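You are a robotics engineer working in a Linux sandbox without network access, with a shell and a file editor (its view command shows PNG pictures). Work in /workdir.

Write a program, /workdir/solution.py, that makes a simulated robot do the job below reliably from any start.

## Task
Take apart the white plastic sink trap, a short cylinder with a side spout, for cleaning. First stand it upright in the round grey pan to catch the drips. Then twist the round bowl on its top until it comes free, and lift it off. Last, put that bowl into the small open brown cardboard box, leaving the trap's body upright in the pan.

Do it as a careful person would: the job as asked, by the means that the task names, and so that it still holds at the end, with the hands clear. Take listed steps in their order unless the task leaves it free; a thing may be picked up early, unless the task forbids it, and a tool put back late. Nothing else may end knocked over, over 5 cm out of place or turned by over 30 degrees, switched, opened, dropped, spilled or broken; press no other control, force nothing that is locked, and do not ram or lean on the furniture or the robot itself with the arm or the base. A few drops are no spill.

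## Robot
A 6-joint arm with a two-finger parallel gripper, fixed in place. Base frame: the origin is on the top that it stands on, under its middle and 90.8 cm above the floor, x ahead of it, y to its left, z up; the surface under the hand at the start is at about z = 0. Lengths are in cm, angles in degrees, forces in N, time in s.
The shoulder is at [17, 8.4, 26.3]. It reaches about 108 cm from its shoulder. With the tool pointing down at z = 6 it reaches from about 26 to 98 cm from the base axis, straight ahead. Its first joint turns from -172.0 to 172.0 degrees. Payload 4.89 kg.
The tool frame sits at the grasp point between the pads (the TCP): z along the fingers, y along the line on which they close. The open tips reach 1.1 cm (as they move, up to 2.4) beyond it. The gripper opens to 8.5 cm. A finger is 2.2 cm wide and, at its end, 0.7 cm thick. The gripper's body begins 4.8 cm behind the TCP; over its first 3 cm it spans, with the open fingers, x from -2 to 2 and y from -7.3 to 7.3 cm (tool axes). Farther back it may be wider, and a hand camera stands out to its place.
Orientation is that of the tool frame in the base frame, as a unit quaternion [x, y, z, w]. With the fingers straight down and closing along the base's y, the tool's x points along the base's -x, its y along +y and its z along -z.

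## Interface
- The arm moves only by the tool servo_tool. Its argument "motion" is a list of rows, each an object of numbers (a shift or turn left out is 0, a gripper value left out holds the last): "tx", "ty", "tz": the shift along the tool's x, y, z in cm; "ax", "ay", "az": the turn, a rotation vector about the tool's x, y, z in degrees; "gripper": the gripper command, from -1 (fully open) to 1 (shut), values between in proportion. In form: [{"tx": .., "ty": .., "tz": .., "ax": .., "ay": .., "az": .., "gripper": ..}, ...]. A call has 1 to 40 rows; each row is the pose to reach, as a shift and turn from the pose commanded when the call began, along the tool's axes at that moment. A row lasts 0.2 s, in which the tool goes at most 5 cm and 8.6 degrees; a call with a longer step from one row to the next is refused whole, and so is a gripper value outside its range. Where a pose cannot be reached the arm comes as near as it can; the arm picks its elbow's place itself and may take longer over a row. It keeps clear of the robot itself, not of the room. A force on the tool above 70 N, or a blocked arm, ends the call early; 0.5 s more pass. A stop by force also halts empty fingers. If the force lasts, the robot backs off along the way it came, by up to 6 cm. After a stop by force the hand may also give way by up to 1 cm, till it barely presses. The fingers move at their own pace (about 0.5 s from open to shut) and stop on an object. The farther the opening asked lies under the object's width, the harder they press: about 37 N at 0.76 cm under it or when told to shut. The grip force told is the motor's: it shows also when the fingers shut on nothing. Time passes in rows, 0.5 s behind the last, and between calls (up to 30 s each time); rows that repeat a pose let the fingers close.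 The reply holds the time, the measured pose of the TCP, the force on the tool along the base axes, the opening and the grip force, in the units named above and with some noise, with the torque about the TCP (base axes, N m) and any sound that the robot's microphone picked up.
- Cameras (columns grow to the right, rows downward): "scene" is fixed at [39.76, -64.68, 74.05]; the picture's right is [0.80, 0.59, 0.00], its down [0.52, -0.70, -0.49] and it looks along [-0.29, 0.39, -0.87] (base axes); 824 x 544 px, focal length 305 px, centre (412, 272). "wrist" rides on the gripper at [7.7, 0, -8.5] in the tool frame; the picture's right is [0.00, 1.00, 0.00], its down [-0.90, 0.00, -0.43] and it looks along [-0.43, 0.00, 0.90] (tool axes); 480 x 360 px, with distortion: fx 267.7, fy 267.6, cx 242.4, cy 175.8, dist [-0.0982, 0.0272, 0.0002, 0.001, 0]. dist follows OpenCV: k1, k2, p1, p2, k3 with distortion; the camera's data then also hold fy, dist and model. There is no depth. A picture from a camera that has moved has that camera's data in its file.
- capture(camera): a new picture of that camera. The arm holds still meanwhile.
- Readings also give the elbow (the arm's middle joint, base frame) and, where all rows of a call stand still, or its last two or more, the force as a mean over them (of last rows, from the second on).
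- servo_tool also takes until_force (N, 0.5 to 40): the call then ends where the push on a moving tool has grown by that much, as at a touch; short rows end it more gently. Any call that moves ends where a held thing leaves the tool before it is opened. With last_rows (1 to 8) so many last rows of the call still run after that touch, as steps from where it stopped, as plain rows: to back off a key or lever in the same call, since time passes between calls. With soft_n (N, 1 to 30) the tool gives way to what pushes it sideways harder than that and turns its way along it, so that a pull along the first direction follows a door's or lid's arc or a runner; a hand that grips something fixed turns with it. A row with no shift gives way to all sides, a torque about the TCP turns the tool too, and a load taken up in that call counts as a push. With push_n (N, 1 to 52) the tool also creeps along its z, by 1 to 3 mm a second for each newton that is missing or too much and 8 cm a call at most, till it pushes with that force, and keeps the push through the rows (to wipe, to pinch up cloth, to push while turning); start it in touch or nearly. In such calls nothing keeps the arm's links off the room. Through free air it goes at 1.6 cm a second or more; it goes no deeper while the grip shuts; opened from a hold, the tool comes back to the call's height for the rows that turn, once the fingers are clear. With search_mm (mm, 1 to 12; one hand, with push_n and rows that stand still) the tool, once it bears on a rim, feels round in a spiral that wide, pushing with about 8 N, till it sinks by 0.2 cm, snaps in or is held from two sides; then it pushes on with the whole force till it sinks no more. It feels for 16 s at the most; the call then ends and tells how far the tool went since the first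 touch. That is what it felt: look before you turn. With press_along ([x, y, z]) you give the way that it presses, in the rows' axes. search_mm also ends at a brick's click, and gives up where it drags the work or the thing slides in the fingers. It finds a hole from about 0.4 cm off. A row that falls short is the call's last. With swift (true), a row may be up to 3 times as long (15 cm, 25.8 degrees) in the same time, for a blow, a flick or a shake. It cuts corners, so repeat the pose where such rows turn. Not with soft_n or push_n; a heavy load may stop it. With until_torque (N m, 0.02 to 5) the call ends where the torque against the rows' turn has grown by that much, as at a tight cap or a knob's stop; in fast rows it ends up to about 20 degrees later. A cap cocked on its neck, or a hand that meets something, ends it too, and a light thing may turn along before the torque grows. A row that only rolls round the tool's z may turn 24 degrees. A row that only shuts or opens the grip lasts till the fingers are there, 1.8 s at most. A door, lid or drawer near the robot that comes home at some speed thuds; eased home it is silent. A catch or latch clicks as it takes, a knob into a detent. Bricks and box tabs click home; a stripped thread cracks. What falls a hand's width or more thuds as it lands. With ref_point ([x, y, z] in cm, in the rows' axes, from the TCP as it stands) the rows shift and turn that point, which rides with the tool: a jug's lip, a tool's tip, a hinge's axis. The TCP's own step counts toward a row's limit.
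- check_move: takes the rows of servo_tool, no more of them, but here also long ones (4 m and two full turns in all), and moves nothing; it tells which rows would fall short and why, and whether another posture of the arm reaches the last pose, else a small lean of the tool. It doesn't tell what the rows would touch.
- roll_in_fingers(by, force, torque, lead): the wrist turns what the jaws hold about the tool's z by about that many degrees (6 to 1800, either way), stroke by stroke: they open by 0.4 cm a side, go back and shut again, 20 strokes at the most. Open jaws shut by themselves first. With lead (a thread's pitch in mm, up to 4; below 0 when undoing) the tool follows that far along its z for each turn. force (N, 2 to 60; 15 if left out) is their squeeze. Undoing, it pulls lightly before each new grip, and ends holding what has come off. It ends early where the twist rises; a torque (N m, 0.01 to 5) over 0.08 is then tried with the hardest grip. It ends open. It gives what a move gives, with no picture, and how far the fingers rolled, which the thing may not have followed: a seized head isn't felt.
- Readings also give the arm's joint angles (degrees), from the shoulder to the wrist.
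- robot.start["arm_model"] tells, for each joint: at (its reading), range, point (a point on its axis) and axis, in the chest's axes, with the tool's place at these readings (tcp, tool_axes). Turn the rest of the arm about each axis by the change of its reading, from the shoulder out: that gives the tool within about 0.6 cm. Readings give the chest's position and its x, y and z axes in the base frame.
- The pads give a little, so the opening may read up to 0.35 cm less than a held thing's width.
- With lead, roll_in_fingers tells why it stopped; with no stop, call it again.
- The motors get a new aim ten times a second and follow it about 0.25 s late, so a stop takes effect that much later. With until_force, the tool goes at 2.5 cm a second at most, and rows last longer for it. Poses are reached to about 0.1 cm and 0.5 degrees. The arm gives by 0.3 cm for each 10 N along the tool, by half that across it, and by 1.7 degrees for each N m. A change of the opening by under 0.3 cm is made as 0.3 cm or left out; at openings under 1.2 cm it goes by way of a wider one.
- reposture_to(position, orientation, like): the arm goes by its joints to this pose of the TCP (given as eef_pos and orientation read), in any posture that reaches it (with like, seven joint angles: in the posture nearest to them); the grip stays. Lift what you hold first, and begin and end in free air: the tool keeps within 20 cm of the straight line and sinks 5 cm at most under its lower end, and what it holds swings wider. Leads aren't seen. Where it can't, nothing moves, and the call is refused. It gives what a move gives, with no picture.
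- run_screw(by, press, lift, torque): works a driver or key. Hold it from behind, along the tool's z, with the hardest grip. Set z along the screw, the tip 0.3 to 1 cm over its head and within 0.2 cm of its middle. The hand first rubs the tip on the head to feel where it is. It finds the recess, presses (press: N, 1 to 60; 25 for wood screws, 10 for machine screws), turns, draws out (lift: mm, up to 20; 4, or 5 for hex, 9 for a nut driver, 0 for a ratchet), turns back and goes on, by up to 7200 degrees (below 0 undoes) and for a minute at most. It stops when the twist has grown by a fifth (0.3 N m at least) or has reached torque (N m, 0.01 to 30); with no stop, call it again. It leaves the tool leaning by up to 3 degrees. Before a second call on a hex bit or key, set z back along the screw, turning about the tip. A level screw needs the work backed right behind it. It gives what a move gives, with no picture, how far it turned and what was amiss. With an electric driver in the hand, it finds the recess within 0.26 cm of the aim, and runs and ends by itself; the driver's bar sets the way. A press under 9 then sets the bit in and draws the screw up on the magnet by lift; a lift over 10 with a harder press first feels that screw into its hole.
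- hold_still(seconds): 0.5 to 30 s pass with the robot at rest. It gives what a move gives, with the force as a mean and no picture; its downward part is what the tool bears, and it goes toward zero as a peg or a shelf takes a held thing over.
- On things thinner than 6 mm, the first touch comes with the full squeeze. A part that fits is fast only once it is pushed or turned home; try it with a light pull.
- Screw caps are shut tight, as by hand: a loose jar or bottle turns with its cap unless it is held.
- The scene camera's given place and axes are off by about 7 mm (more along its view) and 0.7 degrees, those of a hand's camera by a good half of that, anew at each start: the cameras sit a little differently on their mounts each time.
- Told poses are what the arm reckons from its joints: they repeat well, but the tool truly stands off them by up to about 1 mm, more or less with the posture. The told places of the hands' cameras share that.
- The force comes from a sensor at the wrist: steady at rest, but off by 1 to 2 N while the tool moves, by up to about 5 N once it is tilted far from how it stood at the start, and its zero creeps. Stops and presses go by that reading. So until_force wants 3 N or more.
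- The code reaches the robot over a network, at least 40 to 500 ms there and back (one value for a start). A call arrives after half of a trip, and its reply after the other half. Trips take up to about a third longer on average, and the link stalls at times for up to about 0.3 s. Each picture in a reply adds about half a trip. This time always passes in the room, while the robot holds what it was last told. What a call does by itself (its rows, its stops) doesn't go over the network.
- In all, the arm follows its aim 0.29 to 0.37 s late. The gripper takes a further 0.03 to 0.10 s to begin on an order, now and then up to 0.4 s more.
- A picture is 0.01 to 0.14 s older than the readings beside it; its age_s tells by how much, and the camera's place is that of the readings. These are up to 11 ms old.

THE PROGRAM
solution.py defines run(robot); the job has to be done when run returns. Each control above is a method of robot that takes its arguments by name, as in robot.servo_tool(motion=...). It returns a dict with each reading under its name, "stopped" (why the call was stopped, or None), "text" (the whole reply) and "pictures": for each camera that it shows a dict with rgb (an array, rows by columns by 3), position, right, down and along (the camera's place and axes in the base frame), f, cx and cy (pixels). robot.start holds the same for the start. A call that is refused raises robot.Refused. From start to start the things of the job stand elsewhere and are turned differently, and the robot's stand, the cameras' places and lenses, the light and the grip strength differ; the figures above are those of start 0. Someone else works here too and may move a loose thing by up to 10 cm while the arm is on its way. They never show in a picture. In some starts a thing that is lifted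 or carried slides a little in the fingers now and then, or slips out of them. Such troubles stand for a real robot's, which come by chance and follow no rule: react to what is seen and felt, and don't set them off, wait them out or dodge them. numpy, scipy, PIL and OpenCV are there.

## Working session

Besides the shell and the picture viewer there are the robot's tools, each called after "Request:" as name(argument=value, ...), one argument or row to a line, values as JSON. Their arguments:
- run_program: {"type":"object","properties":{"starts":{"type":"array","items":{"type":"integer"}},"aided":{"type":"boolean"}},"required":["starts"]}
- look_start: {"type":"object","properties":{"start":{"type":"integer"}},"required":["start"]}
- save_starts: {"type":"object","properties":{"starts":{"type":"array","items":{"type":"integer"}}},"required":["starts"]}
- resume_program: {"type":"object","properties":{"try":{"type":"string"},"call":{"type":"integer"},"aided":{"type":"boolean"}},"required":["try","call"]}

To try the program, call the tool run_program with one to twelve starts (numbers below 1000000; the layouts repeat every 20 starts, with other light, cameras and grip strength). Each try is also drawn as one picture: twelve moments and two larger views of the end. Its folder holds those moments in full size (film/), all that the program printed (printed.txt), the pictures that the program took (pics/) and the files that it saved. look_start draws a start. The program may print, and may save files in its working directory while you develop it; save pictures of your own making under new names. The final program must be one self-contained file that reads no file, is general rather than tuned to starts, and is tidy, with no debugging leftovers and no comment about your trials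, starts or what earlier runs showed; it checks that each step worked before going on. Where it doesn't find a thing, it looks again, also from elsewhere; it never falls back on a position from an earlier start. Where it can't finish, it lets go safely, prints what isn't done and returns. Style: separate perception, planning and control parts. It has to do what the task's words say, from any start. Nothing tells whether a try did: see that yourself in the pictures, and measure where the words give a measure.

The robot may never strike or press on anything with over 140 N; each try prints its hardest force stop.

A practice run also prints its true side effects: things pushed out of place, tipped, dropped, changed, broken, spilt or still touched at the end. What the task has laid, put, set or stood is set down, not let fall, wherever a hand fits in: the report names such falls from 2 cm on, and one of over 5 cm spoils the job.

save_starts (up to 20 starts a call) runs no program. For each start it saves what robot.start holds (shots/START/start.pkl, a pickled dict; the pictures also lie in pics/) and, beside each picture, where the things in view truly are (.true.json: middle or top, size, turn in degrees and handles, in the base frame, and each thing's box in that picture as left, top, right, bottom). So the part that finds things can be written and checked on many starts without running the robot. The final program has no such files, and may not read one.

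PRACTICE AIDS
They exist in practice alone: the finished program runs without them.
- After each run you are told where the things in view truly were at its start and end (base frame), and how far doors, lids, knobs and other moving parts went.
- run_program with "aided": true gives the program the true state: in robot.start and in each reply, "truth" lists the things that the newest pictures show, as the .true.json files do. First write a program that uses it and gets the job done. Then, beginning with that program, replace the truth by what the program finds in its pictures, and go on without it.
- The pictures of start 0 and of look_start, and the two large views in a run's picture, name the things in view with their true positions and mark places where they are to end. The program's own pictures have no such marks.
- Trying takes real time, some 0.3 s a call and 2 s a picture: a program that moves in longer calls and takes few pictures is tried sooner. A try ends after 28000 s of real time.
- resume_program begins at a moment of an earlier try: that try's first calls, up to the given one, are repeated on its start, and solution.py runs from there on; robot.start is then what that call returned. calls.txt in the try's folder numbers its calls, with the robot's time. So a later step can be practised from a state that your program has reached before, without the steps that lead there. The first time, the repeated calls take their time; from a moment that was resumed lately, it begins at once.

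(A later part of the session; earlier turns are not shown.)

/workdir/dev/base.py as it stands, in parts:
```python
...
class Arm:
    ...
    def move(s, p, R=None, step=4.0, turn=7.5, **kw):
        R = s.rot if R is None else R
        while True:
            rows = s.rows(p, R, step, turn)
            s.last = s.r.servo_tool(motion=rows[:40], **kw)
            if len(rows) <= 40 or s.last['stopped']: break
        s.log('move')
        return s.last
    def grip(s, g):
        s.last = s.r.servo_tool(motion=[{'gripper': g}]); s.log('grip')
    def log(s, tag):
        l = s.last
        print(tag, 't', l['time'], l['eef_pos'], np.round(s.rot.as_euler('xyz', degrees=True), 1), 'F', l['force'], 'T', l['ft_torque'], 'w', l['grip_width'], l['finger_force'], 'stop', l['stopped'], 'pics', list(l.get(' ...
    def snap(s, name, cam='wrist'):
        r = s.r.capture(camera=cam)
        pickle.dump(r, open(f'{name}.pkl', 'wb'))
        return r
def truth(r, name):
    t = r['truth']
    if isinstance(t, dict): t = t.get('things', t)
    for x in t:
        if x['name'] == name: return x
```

View /workdir/runs/003_start0/film.png

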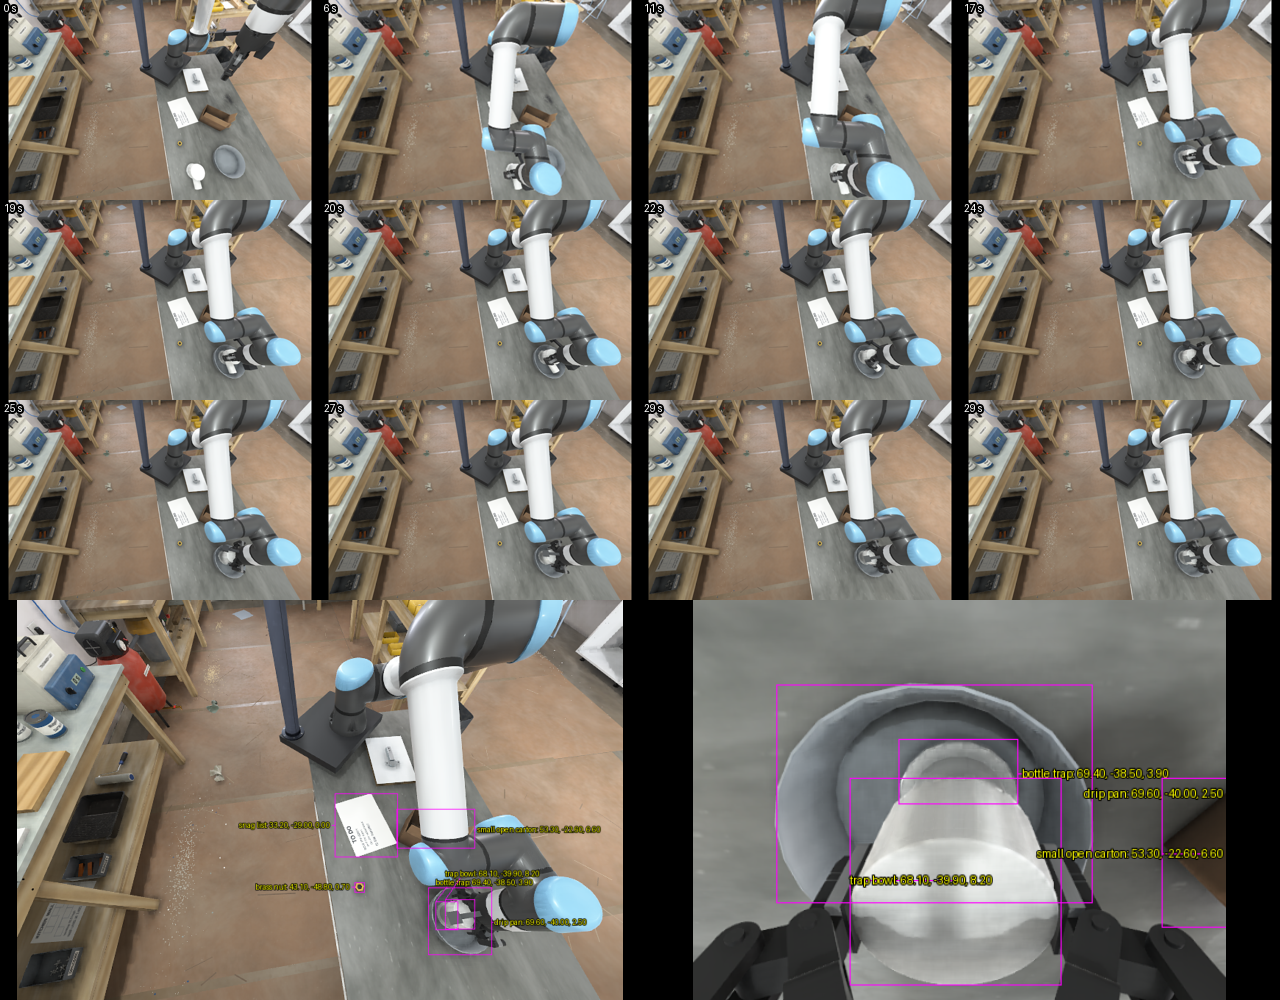

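```bash
cd /workdir; cat >> dev/base.py <<'EOF'
def show(r, names=('bottle trap','trap bowl','drip pan')):
    print('      ', ' | '.join(f"{n[-5:]} {t['centre']} {t['yaw']} {t['tilt']}" for n in names for t in [truth(r, n)] if t))
EOF
cat dev/base.py > solution.py; cat >> solution.py <<'EOF'
def run(robot):
    a = Arm(robot)
    a.last = robot.hold_still(seconds=0.5); a.log('hold')
    a.last = robot.servo_tool(motion=[{}]*6, push_n=20); a.log('push')
    print(a.last['text'])
    show(a.snap('b1', 'scene'))
    for i in range(8):
        a.last = robot.servo_tool(motion=[{'az': -4}, {'az': -8}, {'az': -12}], push_n=20); a.log('twist')
        show(a.snap(f'b{i+2}', 'scene'))
    print(a.last['text'])
EOF
```

```text
(no output)
```

Request:
resume_program(
  try="003_start0",
  call=11,
  aided=true,
)

```text
start 0: the program ran to its end; ended at 36 s after 19 calls; force stops 0; side effects: trap bowl is still touched; picture: runs/004_start0/film.png
truly, at the start (base frame, cm): bottle trap middle [57.9, -57.9, 3.5], turned -45.0 degrees; drip pan middle [69.3, -41.0, 2.5], turned -45.0 degrees; trap bowl middle [56.6, -56.6, 7.8], turned -45.0 degrees; small open carton middle [53.3, -22.6, 6.6], turned -84.0 degrees; hinge plate middle [49.6, -22.6, 0.9], turned -85.0 degrees; snag list middle [33.2, -29.0, 0.0], its own corners [[46.1, -28.9, 0.0], [28.9, -16.8, 0.1], [20.3, -29.1, 0.0], [37.5, -41.2, 0.0]], 100% lying open
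truly, at the end (base frame, cm): bottle trap middle [69.5, -38.6, 3.9], turned 50.0 degrees; drip pan middle [69.7, -40.1, 2.5], turned -33.0 degrees; trap bowl middle [68.2, -40.0, 8.2], turned 50.0 degrees; small open carton middle [53.3, -22.6, 6.6], turned -84.0 degrees; brass nut middle [43.1, -48.8, 0.7], turned -45.0 degrees; snag list middle [33.2, -29.0, 0.0], its own corners [[46.1, -28.9, 0.0], [28.9, -16.8, 0.1], [20.3, -29.1, 0.0], [37.5, -41.2, 0.0]], 100% lying open
truly, parts that move: line laser switch turns from 0 (shut) to 50 (open) degrees: -0 at the start, -0 to -0 on the way, -0 at the end
.0, 0.0004], [0.0, 1.0, -0.0002], [-0.0004, 0.0002, 1.0]]
        trap [69.5, -41.2, 3.9] -45.0 0 |  bowl [68.1, -39.8, 8.1] -45.0 0 | p pan [69.3, -41.0, 2.5] -45.0 0
twist t 23.4 [68.2, -39.91, 8.64] [179.9   0.2 146.8] F [2.1, 0.9, 17.7] T [0.11, 0.21, -0.19] w 6.79 36.8 stop None pics []
        trap [69.8, -41.0, 3.9] -33.0 0 |  bowl [68.2, -39.9, 8.1] -33.0 0 | p pan [69.3, -41.0, 2.5] -45.0 0
twist t 25.1 [68.18, -39.89, 8.64] [179.9   0.3 158.7] F [1.2, 0.6, 17.6] T [0.19, 0.13, -0.21] w 6.79 37.4 stop None pics []
        trap [70.0, -40.6, 3.9] -21.0 0 |  bowl [68.2, -39.9, 8.1] -21.0 0 | p pan [69.3, -41.0, 2.5] -45.0 0
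twist t 26.8 [68.19, -39.88, 8.64] [180.    0.5 170.5] F [0.2, 1.1, 17.5] T [0.16, 0.12, -0.22] w 6.79 36.6 stop None pics []
        trap [70.1, -40.2, 3.9] -9.0 0 |  bowl [68.2, -39.9, 8.1] -9.0 0 | p pan [69.3, -41.0, 2.5] -45.0 0
twist t 28.6 [68.21, -39.87, 8.64] [-180.     0.6 -177.4] F [1.8, 1.4, 19.3] T [0.22, 0.22, -0.23] w 6.79 36.2 stop None pics []
        trap [70.1, -39.8, 3.9] 3.0 0 |  bowl [68.2, -39.9, 8.1] 3.0 0 | p pan [69.3, -41.0, 2.5] -45.0 0
twist t 30.3 [68.23, -39.98, 8.61] [ 179.9    0.5 -165.5] F [1.2, -0.9, 19.0] T [0.38, 0.01, -0.38] w 6.79 36.9 stop None pics []
        trap [70.1, -39.5, 3.9] 14.0 0 |  bowl [68.2, -40.0, 8.2] 15.0 0 | p pan [69.4, -40.9, 2.5] -43.0 0
twist t 32.0 [68.16, -40.05, 8.63] [-179.9    0.4 -153.5] F [-0.2, -0.4, 19.6] T [0.21, 0.19, -0.4] w 6.79 36.7 stop None pics []
        trap [69.9, -39.2, 3.9] 26.0 0 |  bowl [68.2, -40.1, 8.2] 27.0 0 | p pan [69.5, -40.6, 2.5] -39.0 0
twist t 33.7 [68.21, -40.04, 8.63] [-179.8    0.4 -141.5] F [-0.5, -1.0, 19.8] T [0.27, 0.17, -0.34] w 6.79 36.9 stop None pics []
        trap [69.7, -38.9, 3.9] 38.0 0 |  bowl [68.2, -40.1, 8.2] 38.0 0 | p pan [69.6, -40.3, 2.5] -36.0 0
twist t 35.4 [68.26, -39.99, 8.62] [-179.9    0.5 -129.8] F [0.7, -1.1, 19.5] T [0.38, -0.01, -0.39] w 6.79 36.6 stop None pics []
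        trap [69.5, -38.6, 3.9] 50.0 0 |  bowl [68.2, -40.0, 8.2] 50.0 0 | p pan [69.7, -40.1, 2.5] -33.0 0
time: 35.4
eef_pos: [68.26, -39.99, 8.62]
orientation: [-0.424, 0.906, 0.001, 0.004]
force: [0.7, -1.1, 19.5]
ft_torque: [0.38, -0.01, -0.39]
grip_width: 6.79
finger_force: 36.6
joint angles: [-43.3, 46.5, 0.0, 79.0, 125.6, 89.6, -93.5]
elbow: [28.89, -20.6, 55.6]
joints allow a turn about the tool's z of: [270.0, -80.0]
chest position: [-0.0, -0.01, 26.28]
chest axes: [[1.0, 0.0, 0.0004], [0.0, 1.0, -0.0002], [-0.0004, 0.0002, 1.0]]
```

```bash
cd /workdir; cat dev/base.py > solution.py; cat >> solution.py <<'EOF'
def run(robot):
    a = Arm(robot)
    P = 45
    a.last = robot.servo_tool(motion=[{}]*8, push_n=P); a.log('push')
    show(a.snap('b1', 'scene'))
    for i in range(4):
        a.last = robot.servo_tool(motion=[{'az': -3}, {'az': -6}, {'az': -9}], push_n=P); a.log('twist')
        show(a.snap(f'b{i+2}', 'scene'))
    for i in range(8):
        a.last = robot.servo_tool(motion=[{'az': 3}, {'az': 6}, {'az': 9}], push_n=P); a.log('twist')
        show(a.snap(f'b{i+2}', 'scene'))
EOF
```

```text
(no output)
```

Request:
resume_program(
  try="003_start0",
  call=11,
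  aided=true,
)

```text
start 0: the program ran to its end; ended at 42 s after 26 calls; force stops 0; side effects: trap bowl is still touched; picture: runs/005_start0/film.png
truly, at the start (base frame, cm): bottle trap middle [57.9, -57.9, 3.5], turned -45.0 degrees; drip pan middle [69.3, -41.0, 2.5], turned -45.0 degrees; trap bowl middle [56.6, -56.6, 7.8], turned -45.0 degrees; small open carton middle [53.3, -22.6, 6.6], turned -84.0 degrees; hinge plate middle [49.6, -22.6, 0.9], turned -85.0 degrees; snag list middle [33.2, -29.0, 0.0], its own corners [[46.1, -28.9, 0.0], [28.9, -16.8, 0.1], [20.3, -29.1, 0.0], [37.5, -41.2, 0.0]], 100% lying open
truly, at the end (base frame, cm): bottle trap middle [68.7, -42.0, 3.9], turned -80.0 degrees; drip pan middle [69.3, -41.0, 2.5], turned -45.0 degrees; trap bowl middle [68.4, -40.1, 8.1], turned -80.0 degrees; small open carton middle [53.3, -22.6, 6.6], turned -84.0 degrees; brass nut middle [43.1, -48.8, 0.7], turned -45.0 degrees; snag list middle [33.2, -29.0, 0.0], its own corners [[46.1, -28.9, 0.0], [28.9, -16.8, 0.1], [20.3, -29.1, 0.0], [37.5, -41.2, 0.0]], 100% lying open
.45] w 6.79 36.7 stop None pics []
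        trap [69.9, -41.2, 3.9] -36.0 0 |  bowl [68.3, -40.1, 8.2] -28.0 0 | p pan [69.3, -41.0, 2.5] -45.0 0
twist t 26.1 [68.48, -40.12, 7.34] [179.7   0.9 161.5] F [-0.1, 0.2, 42.0] T [0.43, 0.02, -0.27] w 6.79 36.4 stop None pics []
        trap [69.9, -41.2, 3.9] -36.0 0 |  bowl [68.3, -40.1, 8.2] -18.0 0 | p pan [69.3, -41.0, 2.5] -45.0 0
twist t 27.8 [68.46, -40.1, 7.33] [179.8   0.9 170.8] F [1.4, 1.9, 44.1] T [0.39, 0.09, -0.14] w 6.79 36.8 stop None pics []
        trap [69.9, -41.2, 3.9] -36.0 0 |  bowl [68.3, -40.1, 8.2] -9.0 0 | p pan [69.3, -41.0, 2.5] -45.0 0
twist t 29.5 [68.45, -40.13, 7.32] [179.9   0.9 162.6] F [-0.8, -0.2, 43.9] T [0.42, 0.05, 0.21] w 6.79 36.2 stop None pics []
        trap [69.9, -41.2, 3.9] -36.0 0 |  bowl [68.3, -40.1, 8.2] -17.0 0 | p pan [69.3, -41.0, 2.5] -45.0 0
twist t 31.2 [68.45, -40.15, 7.31] [179.8   0.9 153.8] F [-0.5, -1.0, 41.8] T [0.46, 0.05, 0.36] w 6.79 36.8 stop None pics []
        trap [69.9, -41.2, 3.9] -36.0 0 |  bowl [68.3, -40.1, 8.2] -26.0 0 | p pan [69.3, -41.0, 2.5] -45.0 0
twist t 33.0 [68.43, -40.17, 7.3] [179.8   0.9 145.2] F [-0.2, -1.0, 41.3] T [0.43, 0.1, 0.41] w 6.79 36.4 stop None pics []
        trap [69.9, -41.2, 3.9] -37.0 0 |  bowl [68.3, -40.1, 8.1] -35.0 0 | p pan [69.3, -41.0, 2.5] -45.0 0
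twist t 34.7 [68.38, -40.22, 7.3] [179.7   0.9 136.1] F [-1.0, -0.8, 43.7] T [0.29, 0.3, 0.48] w 6.79 36.5 stop None pics []
        trap [69.7, -41.5, 3.9] -44.0 0 |  bowl [68.3, -40.1, 8.1] -44.0 0 | p pan [69.3, -41.0, 2.5] -45.0 0
twist t 36.4 [68.47, -40.2, 7.3] [179.7   0.9 127. ] F [-1.4, -0.4, 43.7] T [0.06, 0.18, 0.5] w 6.79 37.3 stop None pics []
        trap [69.6, -41.6, 3.9] -53.0 0 |  bowl [68.4, -40.1, 8.1] -53.0 0 | p pan [69.3, -41.0, 2.5] -45.0 0
twist t 38.0 [68.45, -40.22, 7.3] [179.7   0.9 118. ] F [-0.3, 0.1, 43.5] T [0.05, 0.2, 0.49] w 6.79 37.0 stop None pics []
        trap [69.3, -41.8, 3.9] -62.0 0 |  bowl [68.4, -40.1, 8.1] -62.0 0 | p pan [69.3, -41.0, 2.5] -45.0 0
twist t 39.8 [68.46, -40.19, 7.29] [179.7   0.9 109.2] F [-2.3, 0.2, 43.6] T [0.09, 0.12, 0.48] w 6.79 36.6 stop None pics []
        trap [69.1, -41.9, 3.9] -71.0 0 |  bowl [68.4, -40.0, 8.1] -71.0 0 | p pan [69.3, -41.0, 2.5] -45.0 0
twist t 41.5 [68.43, -40.27, 7.29] [179.7   0.8 100.1] F [0.7, -2.7, 42.9] T [-0.04, 0.4, 0.47] w 6.79 36.8 stop None pics []
        trap [68.7, -42.0, 3.9] -80.0 0 |  bowl [68.4, -40.1, 8.1] -80.0 0 | p pan [69.3, -41.0, 2.5] -45.0 0
```

```bash
cd /workdir; head -8 runs/005_start0/printed.txt; cat runs/005_start0/calls.txt | head -20
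```

```text
push t 20.9 [68.3, -39.99, 7.31] [179.6   0.8 135. ] F [-1.1, 2.6, 33.9] T [0.11, 0.08, 0.0] w 6.79 36.4 stop None pics []
        trap [69.6, -41.3, 3.9] -45.0 0 |  bowl [68.2, -39.9, 8.1] -45.0 0 | p pan [69.3, -41.0, 2.5] -45.0 0
twist t 22.6 [68.45, -40.16, 7.33] [179.7   0.9 143.2] F [1.1, -0.2, 41.7] T [0.4, 0.11, -0.46] w 6.79 37.3 stop None pics []
        trap [69.9, -41.2, 3.9] -37.0 0 |  bowl [68.3, -40.1, 8.1] -37.0 0 | p pan [69.3, -41.0, 2.5] -45.0 0
twist t 24.3 [68.47, -40.14, 7.34] [179.7   0.9 152.2] F [-0.6, 0.8, 44.0] T [0.42, 0.01, -0.45] w 6.79 36.7 stop None pics []
        trap [69.9, -41.2, 3.9] -36.0 0 |  bowl [68.3, -40.1, 8.2] -28.0 0 | p pan [69.3, -41.0, 2.5] -45.0 0
twist t 26.1 [68.48, -40.12, 7.34] [179.7   0.9 161.5] F [-0.1, 0.2, 42.0] T [0.43, 0.02, -0.27] w 6.79 36.4 stop None pics []
        trap [69.9, -41.2, 3.9] -36.0 0 |  bowl [68.3, -40.1, 8.2] -18.0 0 | p pan [69.3, -41.0, 2.5] -45.0 0
1 3.2 s servo_tool
2 4.9 s servo_tool
3 6.0 s hold_still
4 8.2 s servo_tool
5 10.0 s servo_tool
6 11.2 s hold_still
7 11.3 s capture
8 13.4 s servo_tool
9 15.1 s servo_tool
10 17.2 s servo_tool
11 18.4 s hold_still
12 20.9 s servo_tool
13 21.1 s capture
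14 22.6 s servo_tool
15 22.8 s capture
16 24.3 s servo_tool
17 24.5 s capture
18 26.1 s servo_tool
19 26.2 s capture
20 27.8 s servo_tool
```

```bash
cd /workdir; cat > dev/cam.py <<'EOF'
import numpy as np, cv2, json, pickle
class Cam:
    def __init__(s, p):
        s.rgb = p.get('rgb'); s.o = np.array(p['position'], float)
        s.R = np.array([p['right'], p['down'], p['along']], float)
        s.K = np.array([[p['f'], 0, p['cx']], [0, p.get('fy', p['f']), p['cy']], [0, 0, 1.]])
        s.d = np.array(p.get('dist', np.zeros(5)), float)
    def proj(s, P):
        P = np.asarray(P, float).reshape(-1, 3)
        c = (P - s.o) @ s.R.T
        return cv2.projectPoints(c, np.zeros(3), np.zeros(3), s.K, s.d)[0].reshape(-1, 2)
    def ray(s, uv):
        n = cv2.undistortPoints(np.asarray(uv, float).reshape(-1, 1, 2), s.K, s.d).reshape(-1, 2)
        return np.c_[n, np.ones(len(n))] @ s.R
    def onz(s, uv, z):
        r = s.ray(uv); return s.o + r * ((z - s.o[2]) / r[:, 2])[:, None]
def load(f, cam=None):
    if f.endswith('.pkl'):
        d = pickle.load(open(f, 'rb'))['pictures']; return Cam(d[cam or list(d)[0]])
    p = json.load(open(f.replace('.png', '.json'))); p['rgb'] = cv2.imread(f)[..., ::-1].copy(); return Cam(p)
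EOF
python3 - <<'EOF'
import sys; sys.path.insert(0,'dev')
from cam import *
c=load('runs/002_start0/a3.pkl')
# orthographic-like resample on vertical plane through the trap axis
u=np.array([.7071,-.7071,0]); o=np.array([56.6,-56.6,0])
S=60
xs=np.arange(-6,10,1/S); zs=np.arange(12,-2,-1/S)
X,Z=np.meshgrid(xs,zs)
P=o+X[...,None]*u+Z[...,None]*np.array([0,0,1.])
uv=c.proj(P).reshape(X.shape+(2,)).astype(np.float32)
im=cv2.remap(c.rgb[...,::-1].copy(),uv[...,0],uv[...,1],cv2.INTER_CUBIC)
for x in range(-6,10): cv2.line(im,((x+6)*S,0),((x+6)*S,2000),(0,0,255) if x==0 else (0,200,200),1); cv2.putText(im,str(x),((x+6)*S,12),0,.5,(0,0,255))
for z in range(-1,12): cv2.line(im,(0,(12-z)*S),(2000,(12-z)*S),(0,0,255) if z==0 else (0,200,200),1); cv2.putText(im,str(z),(0,(12-z)*S),0,.5,(0,0,255))
cv2.imwrite('/tmp/side.png',im); print(c.o)
EOF
cat dev/base.py > solution.py; cat >> solution.py <<'EOF'
def run(robot):
    a = Arm(robot)
    def regrip(z, back):
        p = a.pos; R = a.rot
        a.last = robot.servo_tool(motion=[{'gripper': -1}]); a.log('open')
        a.move([p[0], p[1], z], R)
        n = int(abs(back) / 20)
        a.last = robot.servo_tool(motion=[{'az': back * (i + 1) / n} for i in range(n)]); a.log('back')
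        a.grip(1)
    a.move(a.pos + [0, 0, 1.0], step=0.5)
    regrip(9.2, 180)
    P = 15
    for k in range(3):
        a.last = robot.servo_tool(motion=[{}]*4, push_n=P); a.log('push')
        for i in range(6):
            a.last = robot.servo_tool(motion=[{'az': -10 * (j + 1)} for j in range(5)], push_n=P); a.log('twist')
            show(a.snap(f'b{i+2}', 'scene'))
            if 'click' in a.last['text'] or 'sound' in a.last['text']: print(a.last['text'])
        regrip(9.4, 300)
EOF
```

```text
[ 39.48 -73.64   8.57]
```

Request:
resume_program(
  try="005_start0",
  call=20,
  aided=true,
)

```text
start 0: the program ran to its end; ended at 106 s after 56 calls; force stops 0; side effects: trap bowl is still touched; picture: runs/006_start0/film.png
truly, at the start (base frame, cm): bottle trap middle [57.9, -57.9, 3.5], turned -45.0 degrees; drip pan middle [69.3, -41.0, 2.5], turned -45.0 degrees; trap bowl middle [56.6, -56.6, 7.8], turned -45.0 degrees; small open carton middle [53.3, -22.6, 6.6], turned -84.0 degrees; hinge plate middle [49.6, -22.6, 0.9], turned -85.0 degrees; snag list middle [33.2, -29.0, 0.0], its own corners [[46.1, -28.9, 0.0], [28.9, -16.8, 0.1], [20.3, -29.1, 0.0], [37.5, -41.2, 0.0]], 100% lying open
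truly, at the end (base frame, cm): bottle trap middle [70.0, -40.8, 3.9], turned -28.0 degrees; drip pan middle [69.3, -41.0, 2.5], turned -44.0 degrees; trap bowl middle [68.3, -39.9, 8.5], turned 171.0 degrees; small open carton middle [53.3, -22.6, 6.6], turned -84.0 degrees; brass nut middle [43.1, -48.8, 0.7], turned -45.0 degrees; snag list middle [33.2, -29.0, 0.0], its own corners [[46.1, -28.9, 0.0], [28.9, -16.8, 0.1], [20.3, -29.1, 0.0], [37.5, -41.2, 0.0]], 100% lying open
.01] w 8.53 0.0 stop None pics []
move t 77.3 [68.07, -39.82, 8.65] [-179.8   -0.   -68.9] F [0.3, -0.1, -0.2] T [0.02, 0.03, 0.0] w 8.53 0.0 stop None pics []
back t 81.1 [68.08, -39.8, 8.62] [-1.8e+02 -1.0e-01 -9.2e+00] F [0.4, -0.6, -0.5] T [0.08, 0.04, -0.01] w 8.53 0.0 stop None pics []
grip t 83.0 [68.09, -39.82, 8.66] [-180.    -0.2   -9.2] F [0.3, -1.1, -0.2] T [0.13, 0.01, 0.0] w 6.97 36.6 stop None pics []
push t 84.6 [68.18, -39.86, 8.65] [179.8  -0.2  -9.2] F [-2.6, -0.3, 13.6] T [0.27, -0.05, -0.01] w 6.97 37.0 stop None pics []
twist t 86.5 [68.22, -39.97, 8.65] [179.8  -0.3  40.7] F [-1.5, 0.2, 15.9] T [0.19, 0.14, -0.12] w 6.97 37.0 stop None pics []
        trap [70.0, -40.9, 3.9] -33.0 0 |  bowl [68.4, -39.9, 8.5] -79.0 0 | p pan [69.3, -41.0, 2.5] -45.0 0
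twist t 88.7 [68.28, -39.92, 8.66] [179.7   0.   90.7] F [2.2, -1.0, 15.3] T [0.24, 0.14, -0.11] w 6.97 36.7 stop None pics []
        trap [70.0, -40.9, 3.9] -32.0 0 |  bowl [68.3, -39.8, 8.5] -29.0 0 | p pan [69.3, -41.0, 2.5] -45.0 0
twist t 90.9 [68.3, -39.84, 8.66] [179.8   0.4 140.7] F [2.2, 0.2, 15.6] T [0.15, 0.08, -0.13] w 6.97 36.5 stop None pics []
        trap [69.9, -40.8, 3.9] -31.0 0 |  bowl [68.2, -39.8, 8.5] 21.0 0 | p pan [69.3, -41.0, 2.5] -45.0 0
twist t 93.0 [68.33, -39.79, 8.66] [ 179.9    0.6 -169.3] F [2.2, 2.8, 15.6] T [0.37, -0.06, -0.13] w 6.97 37.1 stop None pics []
        trap [69.9, -40.8, 3.9] -31.0 0 |  bowl [68.2, -39.8, 8.5] 71.0 0 | p pan [69.3, -41.0, 2.5] -45.0 0
twist t 95.2 [68.27, -39.76, 8.65] [-179.8    0.3 -119.5] F [1.6, 3.4, 15.6] T [0.38, 0.19, -0.11] w 6.97 36.5 stop None pics []
        trap [69.9, -40.8, 3.9] -30.0 0 |  bowl [68.2, -39.9, 8.5] 121.0 0 | p pan [69.3, -41.0, 2.5] -44.0 0
twist t 97.2 [68.19, -39.89, 8.65] [180.   -0.2 -69.5] F [-1.0, 2.0, 14.3] T [0.12, 0.14, -0.1] w 6.97 37.4 stop None pics []
        trap [70.0, -40.9, 3.9] -27.0 0 |  bowl [68.3, -40.0, 8.5] 171.0 0 | p pan [69.3, -41.0, 2.5] -44.0 0
open t 99.2 [68.19, -39.89, 8.65] [-1.799e+02 -1.000e-01 -6.920e+01] F [-0.4, -0.6, -0.4] T [0.09, -0.06, 0.0] w 8.53 0.1 stop None pics []
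move t 100.2 [68.17, -39.82, 8.66] [-1.799e+02 -1.000e-01 -6.920e+01] F [0.1, -0.6, -0.1] T [0.09, 0.0, 0.0] w 8.53 0.0 stop None pics []
back t 104.0 [68.15, -39.83, 8.7] [179.9  -0.   -9.3] F [-0.6, -0.6, -0.4] T [0.07, -0.1, 0.0] w 8.53 0.1 stop None pics []
grip t 106.0 [68.16, -39.83, 8.71] [180.    0.   -9.3] F [-0.3, -0.5, -0.3] T [0.07, -0.05, 0.01] w 6.79 37.1 stop None pics []
```

View /tmp/side.png

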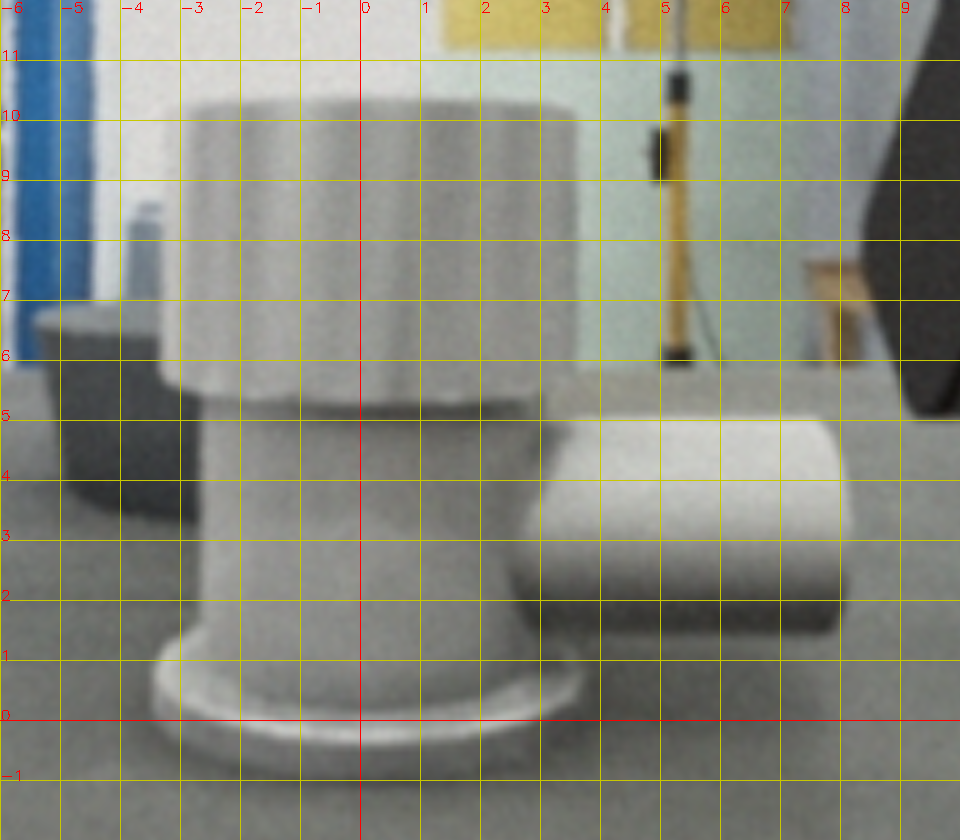

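```bash
cd /workdir; cat runs/006_start0/printed.txt
```

```text
move t 29.2 [68.46, -40.09, 7.33] [179.8   0.9 170.9] F [4.6, -4.3, 23.7] T [0.35, -0.1, -0.08] w 6.79 36.6 stop None pics []
open t 31.7 [68.45, -40.08, 7.34] [179.7   0.9 170.9] F [-0.3, -0.3, 0.0] T [0.03, -0.06, -0.01] w 8.53 0.1 stop None pics []
move t 32.8 [68.11, -39.78, 7.83] [-179.9    0.5  171.1] F [-0.3, -0.5, -0.5] T [0.08, -0.06, -0.01] w 8.53 0.0 stop None pics []
back t 35.5 [68.15, -39.82, 7.86] [ 1.799e+02 -1.000e-01 -8.700e+00] F [-0.1, -0.1, -0.7] T [0.01, -0.02, -0.02] w 8.53 0.1 stop None pics []
grip t 37.3 [68.16, -39.83, 7.92] [ 1.799e+02 -1.000e-01 -8.800e+00] F [0.4, -0.6, 0.0] T [0.05, 0.0, -0.01] w 6.79 36.5 stop None pics []
push t 39.0 [68.2, -39.87, 7.92] [ 1.799e+02 -1.000e-01 -8.700e+00] F [-3.7, 2.7, 14.2] T [0.13, 0.08, 0.0] w 6.79 36.9 stop None pics []
twist t 40.9 [68.25, -39.98, 7.94] [ 1.799e+02 -1.000e-01  4.100e+01] F [0.5, -2.1, 14.9] T [0.2, 0.15, -0.08] w 6.79 36.5 stop None pics []
        trap [69.9, -41.0, 3.9] -36.0 0 |  bowl [68.3, -39.9, 8.2] 41.0 0 | p pan [69.3, -41.0, 2.5] -45.0 0
twist t 43.0 [68.31, -39.99, 7.99] [179.8  -0.2  90.8] F [1.2, -1.7, 16.9] T [0.19, 0.21, -0.07] w 6.79 37.1 stop None pics []
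        trap [69.9, -41.0, 3.9] -35.0 0 |  bowl [68.3, -39.9, 8.3] 91.0 0 | p pan [69.3, -41.0, 2.5] -45.0 0
twist t 45.1 [68.35, -39.89, 8.02] [179.8   0.3 141.1] F [2.2, 0.2, 17.4] T [0.21, 0.19, -0.09] w 6.79 36.6 stop None pics []
        trap [69.9, -40.9, 3.9] -34.0 0 |  bowl [68.3, -39.8, 8.3] 141.0 0 | p pan [69.3, -41.0, 2.5] -45.0 0
twist t 47.3 [68.36, -39.79, 8.06] [ 179.8    0.3 -169.1] F [1.9, 3.9, 17.6] T [0.19, 0.18, -0.08] w 6.79 36.8 stop None pics []
        trap [69.8, -40.9, 3.9] -34.0 0 |  bowl [68.2, -39.8, 8.3] -169.0 0 | p pan [69.3, -41.0, 2.5] -45.0 0
twist t 49.3 [68.26, -39.78, 8.1] [ 179.9    0.3 -119.2] F [0.1, 4.8, 17.5] T [0.39, 0.37, -0.08] w 6.79 36.2 stop None pics []
        trap [69.8, -41.0, 3.9] -34.0 0 |  bowl [68.2, -39.9, 8.4] -119.0 0 | p pan [69.3, -41.0, 2.5] -45.0 0
twist t 51.4 [68.16, -39.81, 8.16] [179.9   0.2 -69.1] F [-1.2, 2.9, 14.9] T [0.36, 0.29, -0.08] w 6.79 37.5 stop None pics []
        trap [69.8, -41.0, 3.9] -34.0 0 |  bowl [68.2, -39.9, 8.4] -69.0 0 | p pan [69.3, -41.0, 2.5] -45.0 0
open t 53.4 [68.17, -39.81, 8.16] [179.9   0.2 -69. ] F [-0.2, -0.9, -0.5] T [0.14, -0.04, -0.02] w 8.49 0.0 stop None pics []
move t 54.4 [68.17, -39.79, 8.64] [-180.    -0.3  -69. ] F [-0.1, -0.1, -0.2] T [0.01, -0.01, -0.01] w 8.49 0.1 stop None pics []
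back t 58.2 [68.13, -39.82, 8.61] [-179.9   -0.3   -9.1] F [0.3, -0.2, -0.3] T [0.03, 0.05, -0.01] w 8.49 0.0 stop None pics []
grip t 60.1 [68.13, -39.82, 8.66] [-179.9   -0.3   -9.1] F [0.3, -0.3, -0.2] T [0.04, 0.03, -0.02] w 6.97 36.7 stop None pics []
push t 61.8 [68.16, -39.88, 8.67] [-179.9   -0.3   -9.1] F [-1.3, 0.2, 13.6] T [0.17, 0.13, 0.0] w 6.97 36.8 stop None pics []
twist t 63.8 [68.21, -39.98, 8.7] [-180.    -0.3   40.9] F [0.3, -0.8, 15.3] T [0.22, 0.17, -0.08] w 6.97 37.0 stop None pics []
        trap [69.9, -41.0, 3.9] -34.0 0 |  bowl [68.3, -39.9, 8.5] -19.0 0 | p pan [69.3, -40.9, 2.5] -45.0 0
twist t 65.8 [68.27, -39.95, 8.72] [179.9   0.2  90.9] F [0.4, -1.0, 15.3] T [0.11, 0.09, -0.08] w 6.97 36.5 stop None pics []
        trap [69.9, -40.9, 3.9] -33.0 0 |  bowl [68.3, -39.9, 8.5] 31.0 0 | p pan [69.3, -40.9, 2.5] -45.0 0
twist t 68.0 [68.28, -39.92, 8.74] [179.8   0.6 140.7] F [1.3, 1.2, 17.1] T [0.01, 0.01, -0.12] w 6.97 37.3 stop None pics []
        trap [69.9, -40.9, 3.9] -33.0 0 |  bowl [68.2, -39.9, 8.5] 81.0 0 | p pan [69.3, -40.9, 2.5] -45.0 0
twist t 70.1 [68.33, -39.87, 8.78] [-179.9    0.6 -169.1] F [3.7, 0.3, 14.5] T [0.42, -0.03, -0.11] w 6.97 36.3 stop None pics []
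        trap [69.9, -40.9, 3.9] -33.0 0 |  bowl [68.2, -39.9, 8.5] 131.0 0 | p pan [69.3, -40.9, 2.5] -45.0 0
twist t 72.2 [68.34, -39.82, 8.77] [-1.799e+02  1.000e-01 -1.192e+02] F [0.9, 1.3, 15.6] T [0.41, 0.13, -0.11] w 6.97 36.7 stop None pics []
        trap [69.9, -40.9, 3.9] -33.0 0 |  bowl [68.3, -39.9, 8.5] -179.0 0 | p pan [69.3, -41.0, 2.5] -45.0 0
twist t 74.3 [68.24, -39.82, 8.76] [-179.8   -0.   -69.1] F [0.0, 2.1, 13.8] T [0.12, 0.11, -0.11] w 6.97 36.5 stop None pics []
        trap [69.9, -41.0, 3.9] -33.0 0 |  bowl [68.3, -39.9, 8.5] -129.0 0 | p pan [69.3, -41.0, 2.5] -45.0 0
open t 76.2 [68.24, -39.82, 8.76] [-179.8   -0.   -68.9] F [-0.2, -0.2, -0.4] T [0.03, -0.05, -0.01] w 8.53 0.0 stop None pics []
move t 77.3 [68.07, -39.82, 8.65] [-179.8   -0.   -68.9] F [0.3, -0.1, -0.2] T [0.02, 0.03, 0.0] w 8.53 0.0 stop None pics []
back t 81.1 [68.08, -39.8, 8.62] [-1.8e+02 -1.0e-01 -9.2e+00] F [0.4, -0.6, -0.5] T [0.08, 0.04, -0.01] w 8.53 0.0 stop None pics []
grip t 83.0 [68.09, -39.82, 8.66] [-180.    -0.2   -9.2] F [0.3, -1.1, -0.2] T [0.13, 0.01, 0.0] w 6.97 36.6 stop None pics []
push t 84.6 [68.18, -39.86, 8.65] [179.8  -0.2  -9.2] F [-2.6, -0.3, 13.6] T [0.27, -0.05, -0.01] w 6.97 37.0 stop None pics []
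twist t 86.5 [68.22, -39.97, 8.65] [179.8  -0.3  40.7] F [-1.5, 0.2, 15.9] T [0.19, 0.14, -0.12] w 6.97 37.0 stop None pics []
        trap [70.0, -40.9, 3.9] -33.0 0 |  bowl [68.4, -39.9, 8.5] -79.0 0 | p pan [69.3, -41.0, 2.5] -45.0 0
twist t 88.7 [68.28, -39.92, 8.66] [179.7   0.   90.7] F [2.2, -1.0, 15.3] T [0.24, 0.14, -0.11] w 6.97 36.7 stop None pics []
        trap [70.0, -40.9, 3.9] -32.0 0 |  bowl [68.3, -39.8, 8.5] -29.0 0 | p pan [69.3, -41.0, 2.5] -45.0 0
twist t 90.9 [68.3, -39.84, 8.66] [179.8   0.4 140.7] F [2.2, 0.2, 15.6] T [0.15, 0.08, -0.13] w 6.97 36.5 stop None pics []
        trap [69.9, -40.8, 3.9] -31.0 0 |  bowl [68.2, -39.8, 8.5] 21.0 0 | p pan [69.3, -41.0, 2.5] -45.0 0
twist t 93.0 [68.33, -39.79, 8.66] [ 179.9    0.6 -169.3] F [2.2, 2.8, 15.6] T [0.37, -0.06, -0.13] w 6.97 37.1 stop None pics []
        trap [69.9, -40.8, 3.9] -31.0 0 |  bowl [68.2, -39.8, 8.5] 71.0 0 | p pan [69.3, -41.0, 2.5] -45.0 0
twist t 95.2 [68.27, -39.76, 8.65] [-179.8    0.3 -119.5] F [1.6, 3.4, 15.6] T [0.38, 0.19, -0.11] w 6.97 36.5 stop None pics []
        trap [69.9, -40.8, 3.9] -30.0 0 |  bowl [68.2, -39.9, 8.5] 121.0 0 | p pan [69.3, -41.0, 2.5] -44.0 0
twist t 97.2 [68.19, -39.89, 8.65] [180.   -0.2 -69.5] F [-1.0, 2.0, 14.3] T [0.12, 0.14, -0.1] w 6.97 37.4 stop None pics []
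        trap [70.0, -40.9, 3.9] -27.0 0 |  bowl [68.3, -40.0, 8.5] 171.0 0 | p pan [69.3, -41.0, 2.5] -44.0 0
open t 99.2 [68.19, -39.89, 8.65] [-1.799e+02 -1.000e-01 -6.920e+01] F [-0.4, -0.6, -0.4] T [0.09, -0.06, 0.0] w 8.53 0.1 stop None pics []
move t 100.2 [68.17, -39.82, 8.66] [-1.799e+02 -1.000e-01 -6.920e+01] F [0.1, -0.6, -0.1] T [0.09, 0.0, 0.0] w 8.53 0.0 stop None pics []
back t 104.0 [68.15, -39.83, 8.7] [179.9  -0.   -9.3] F [-0.6, -0.6, -0.4] T [0.07, -0.1, 0.0] w 8.53 0.1 stop None pics []
grip t 106.0 [68.16, -39.83, 8.71] [180.    0.   -9.3] F [-0.3, -0.5, -0.3] T [0.07, -0.05, 0.01] w 6.79 37.1 stop None pics []
```

```bash
cd /workdir; python3 - <<'EOF'
import sys; sys.path.insert(0,'dev')
from cam import *
ims=[]
for n,(x0,y0) in (('a5',(130,20)),('a6',(130,30)),('a7',(160,80))):
    c=load(f'runs/002_start0/{n}.pkl')
    im=c.rgb[y0:y0+260,x0:x0+220,::-1].astype(np.float32)/255
    im=(im**0.6*255).astype(np.uint8)
    im=cv2.resize(im,None,fx=3,fy=3,interpolation=cv2.INTER_CUBIC)
    for x in range(x0+10-x0%10,x0+220,20): cv2.line(im,(int((x-x0+.5)*3),0),(int((x-x0+.5)*3),8),(0,0,255)); cv2.putText(im,str(x),(int((x-x0)*3)-12,20),0,.4,(0,0,255))
    for y in range(y0+10-y0%10,y0+260,20): cv2.line(im,(0,int((y-y0+.5)*3)),(8,int((y-y0+.5)*3)),(0,0,255)); cv2.putText(im,str(y),(10,int((y-y0)*3)+4),0,.4,(0,0,255))
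    ims.append(im)
cv2.imwrite('/tmp/m.png',np.hstack(ims))
EOF
```

```text
(no output)
```

View /tmp/m.png

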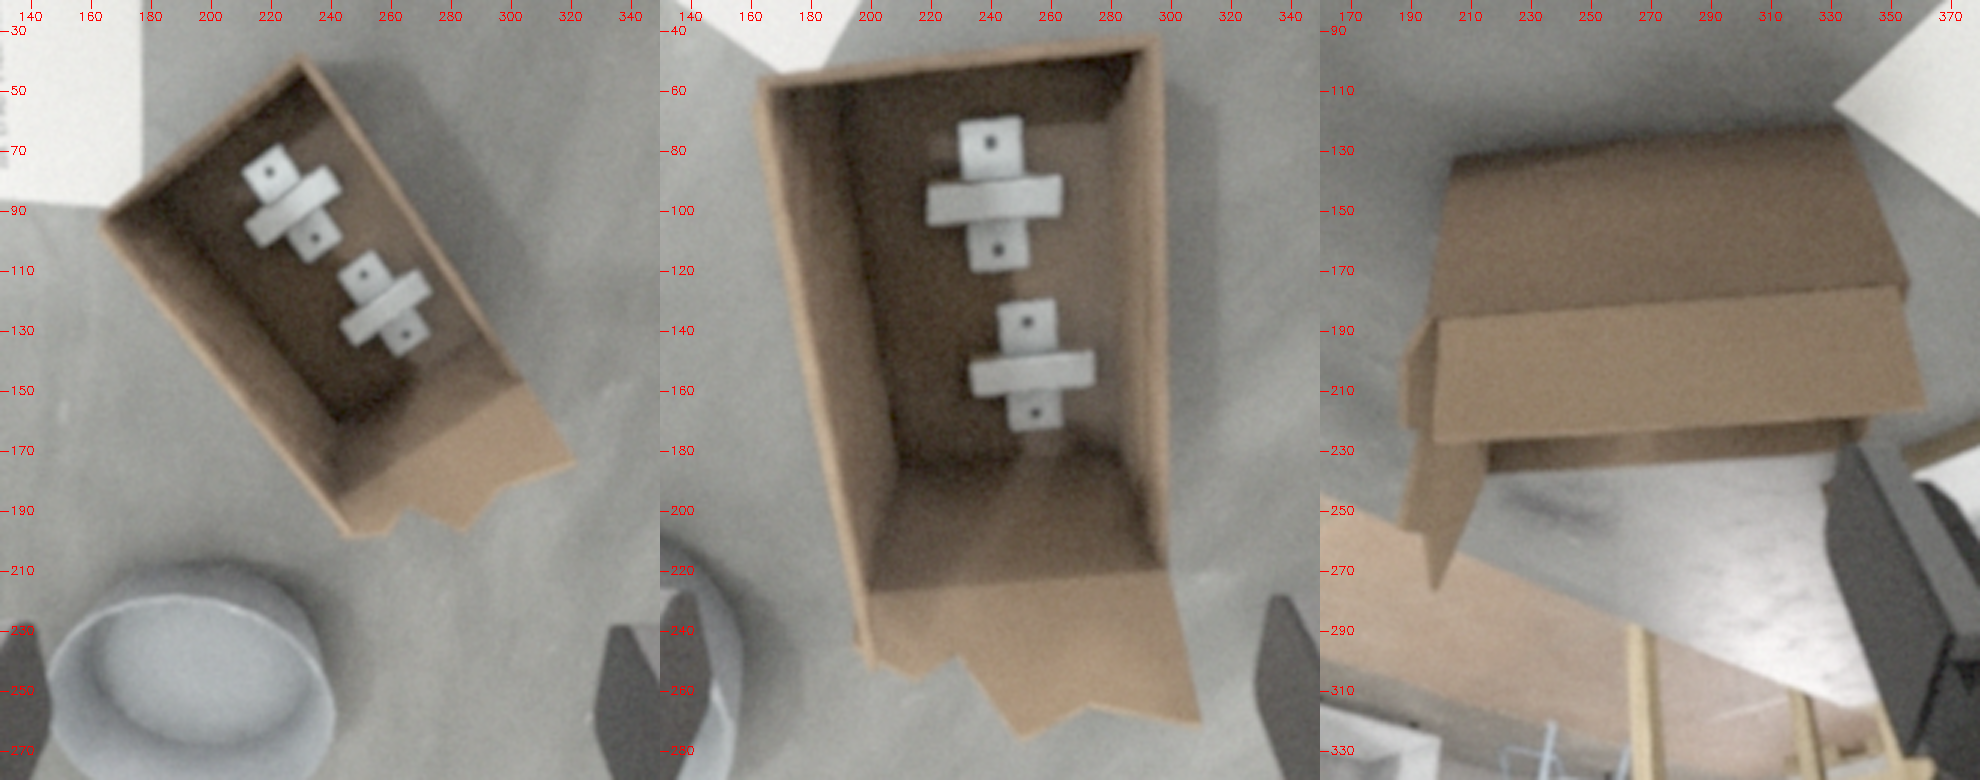

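```bash
cd /workdir; python3 - <<'EOF'
import sys; sys.path.insert(0,'dev')
from cam import *
V={n:(load(f'runs/002_start0/{n}.pkl'),o) for n,o in (('a5',(130,20,0)),('a6',(130,30,660)),('a7',(160,80,1320)))}
def px(n,p): x0,y0,off=V[n][1]; return [x0+(p[0]-off)/3-.5,y0+p[1]/3-.5]
def tri(obs):
    A=np.zeros((3,3));b=np.zeros(3)
    for n,p in obs.items():
        c=V[n][0]; r=c.ray(px(n,p))[0]; r/=np.linalg.norm(r); M=np.eye(3)-np.outer(r,r); A+=M;b+=M@c.o
    X=np.linalg.solve(A,b); return X,[np.round(V[n][0].proj(X)[0]-px(n,p),1) for n,p in obs.items()]
th=np.radians(-84); Rm=np.array([[np.cos(th),np.sin(th),0],[-np.sin(th),np.cos(th),0],[0,0,1]])
loc=lambda X: np.round(Rm@(X-[52.5,-22.7,0]),2)
for k,o in dict(A=dict(a5=(302,54),a6=(1160,35)),Brim=dict(a6=(757,78),a7=(1909,285)),Bflap=dict(a5=(100,225),a6=(754,105),a7=(1926,407)),
  C=dict(a5=(527,380),a6=(1168,568),a7=(1488,474)),D=dict(a5=(575,462),a6=(1201,724),a7=(1436,592)),E=dict(a5=(465,530),a6=(1022,740)),F=dict(a5=(350,538),a6=(870,668),a7=(1433,441)),
  Frim=dict(a6=(866,592),a7=(1430,318)),h1=dict(a5=(270,172),a6=(990,143)),h4=dict(a5=(406,335),a6=(1035,412))).items():
    X,e=tri(o); print(k,loc(X),e)
for p in ((1453,156),(1843,124)): print(loc(V['a7'][0].onz(px('a7',p),0)[0]))
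for p in ((1428,318),(1909,285),(1440,318),(1898,286)): print(loc(V['a7'][0].onz(px('a7',p),8.0)[0]))
EOF
```

```text
A [-4.36 -7.12  9.23] [array([0.1, 0.1]), array([ 0. , -0.2])]
Brim [ 4.67 -7.03  8.93] [array([0.9, 1.6]), array([ 1.4, -0.3])]
Bflap [ 3.73 -6.63 12.65] [array([0.8, 1.6]), array([ 1.5, -0.5]), array([ 2. , -0.3])]
C [-4.49  7.33  8.71] [array([0. , 0.4]), array([0.4, 0.4]), array([ 0.6, -0.4])]
D [-4.4   8.86 13.47] [array([0.5, 0.2]), array([-0.3,  0.6]), array([ 0.7, -0.5])]
E [ 0.15  8.83 13.5 ] [array([-0.,  0.]), array([ 0.1, -0. ])]
F [ 3.9   7.03 12.68] [array([ 0.1, -0.4]), array([0. , 2.3]), array([ 1.3, -1.2])]
Frim [4.63 7.43 8.68] [array([0.3, 1.3]), array([ 1.1, -0.8])]
h1 [-0.3  -4.55  1.66] [array([0. , 0.4]), array([ 0.2, -0.5])]
h4 [-0.96  5.09  1.34] [array([-0., -0.]), array([-0., -0.])]
[4.34 7.76 0.  ]
[ 4.23 -7.17  0.  ]
[3.82 7.87 8.  ]
[ 3.64 -7.38  8.  ]
[3.78 7.48 8.  ]
[ 3.63 -7.03  8.  ]
```

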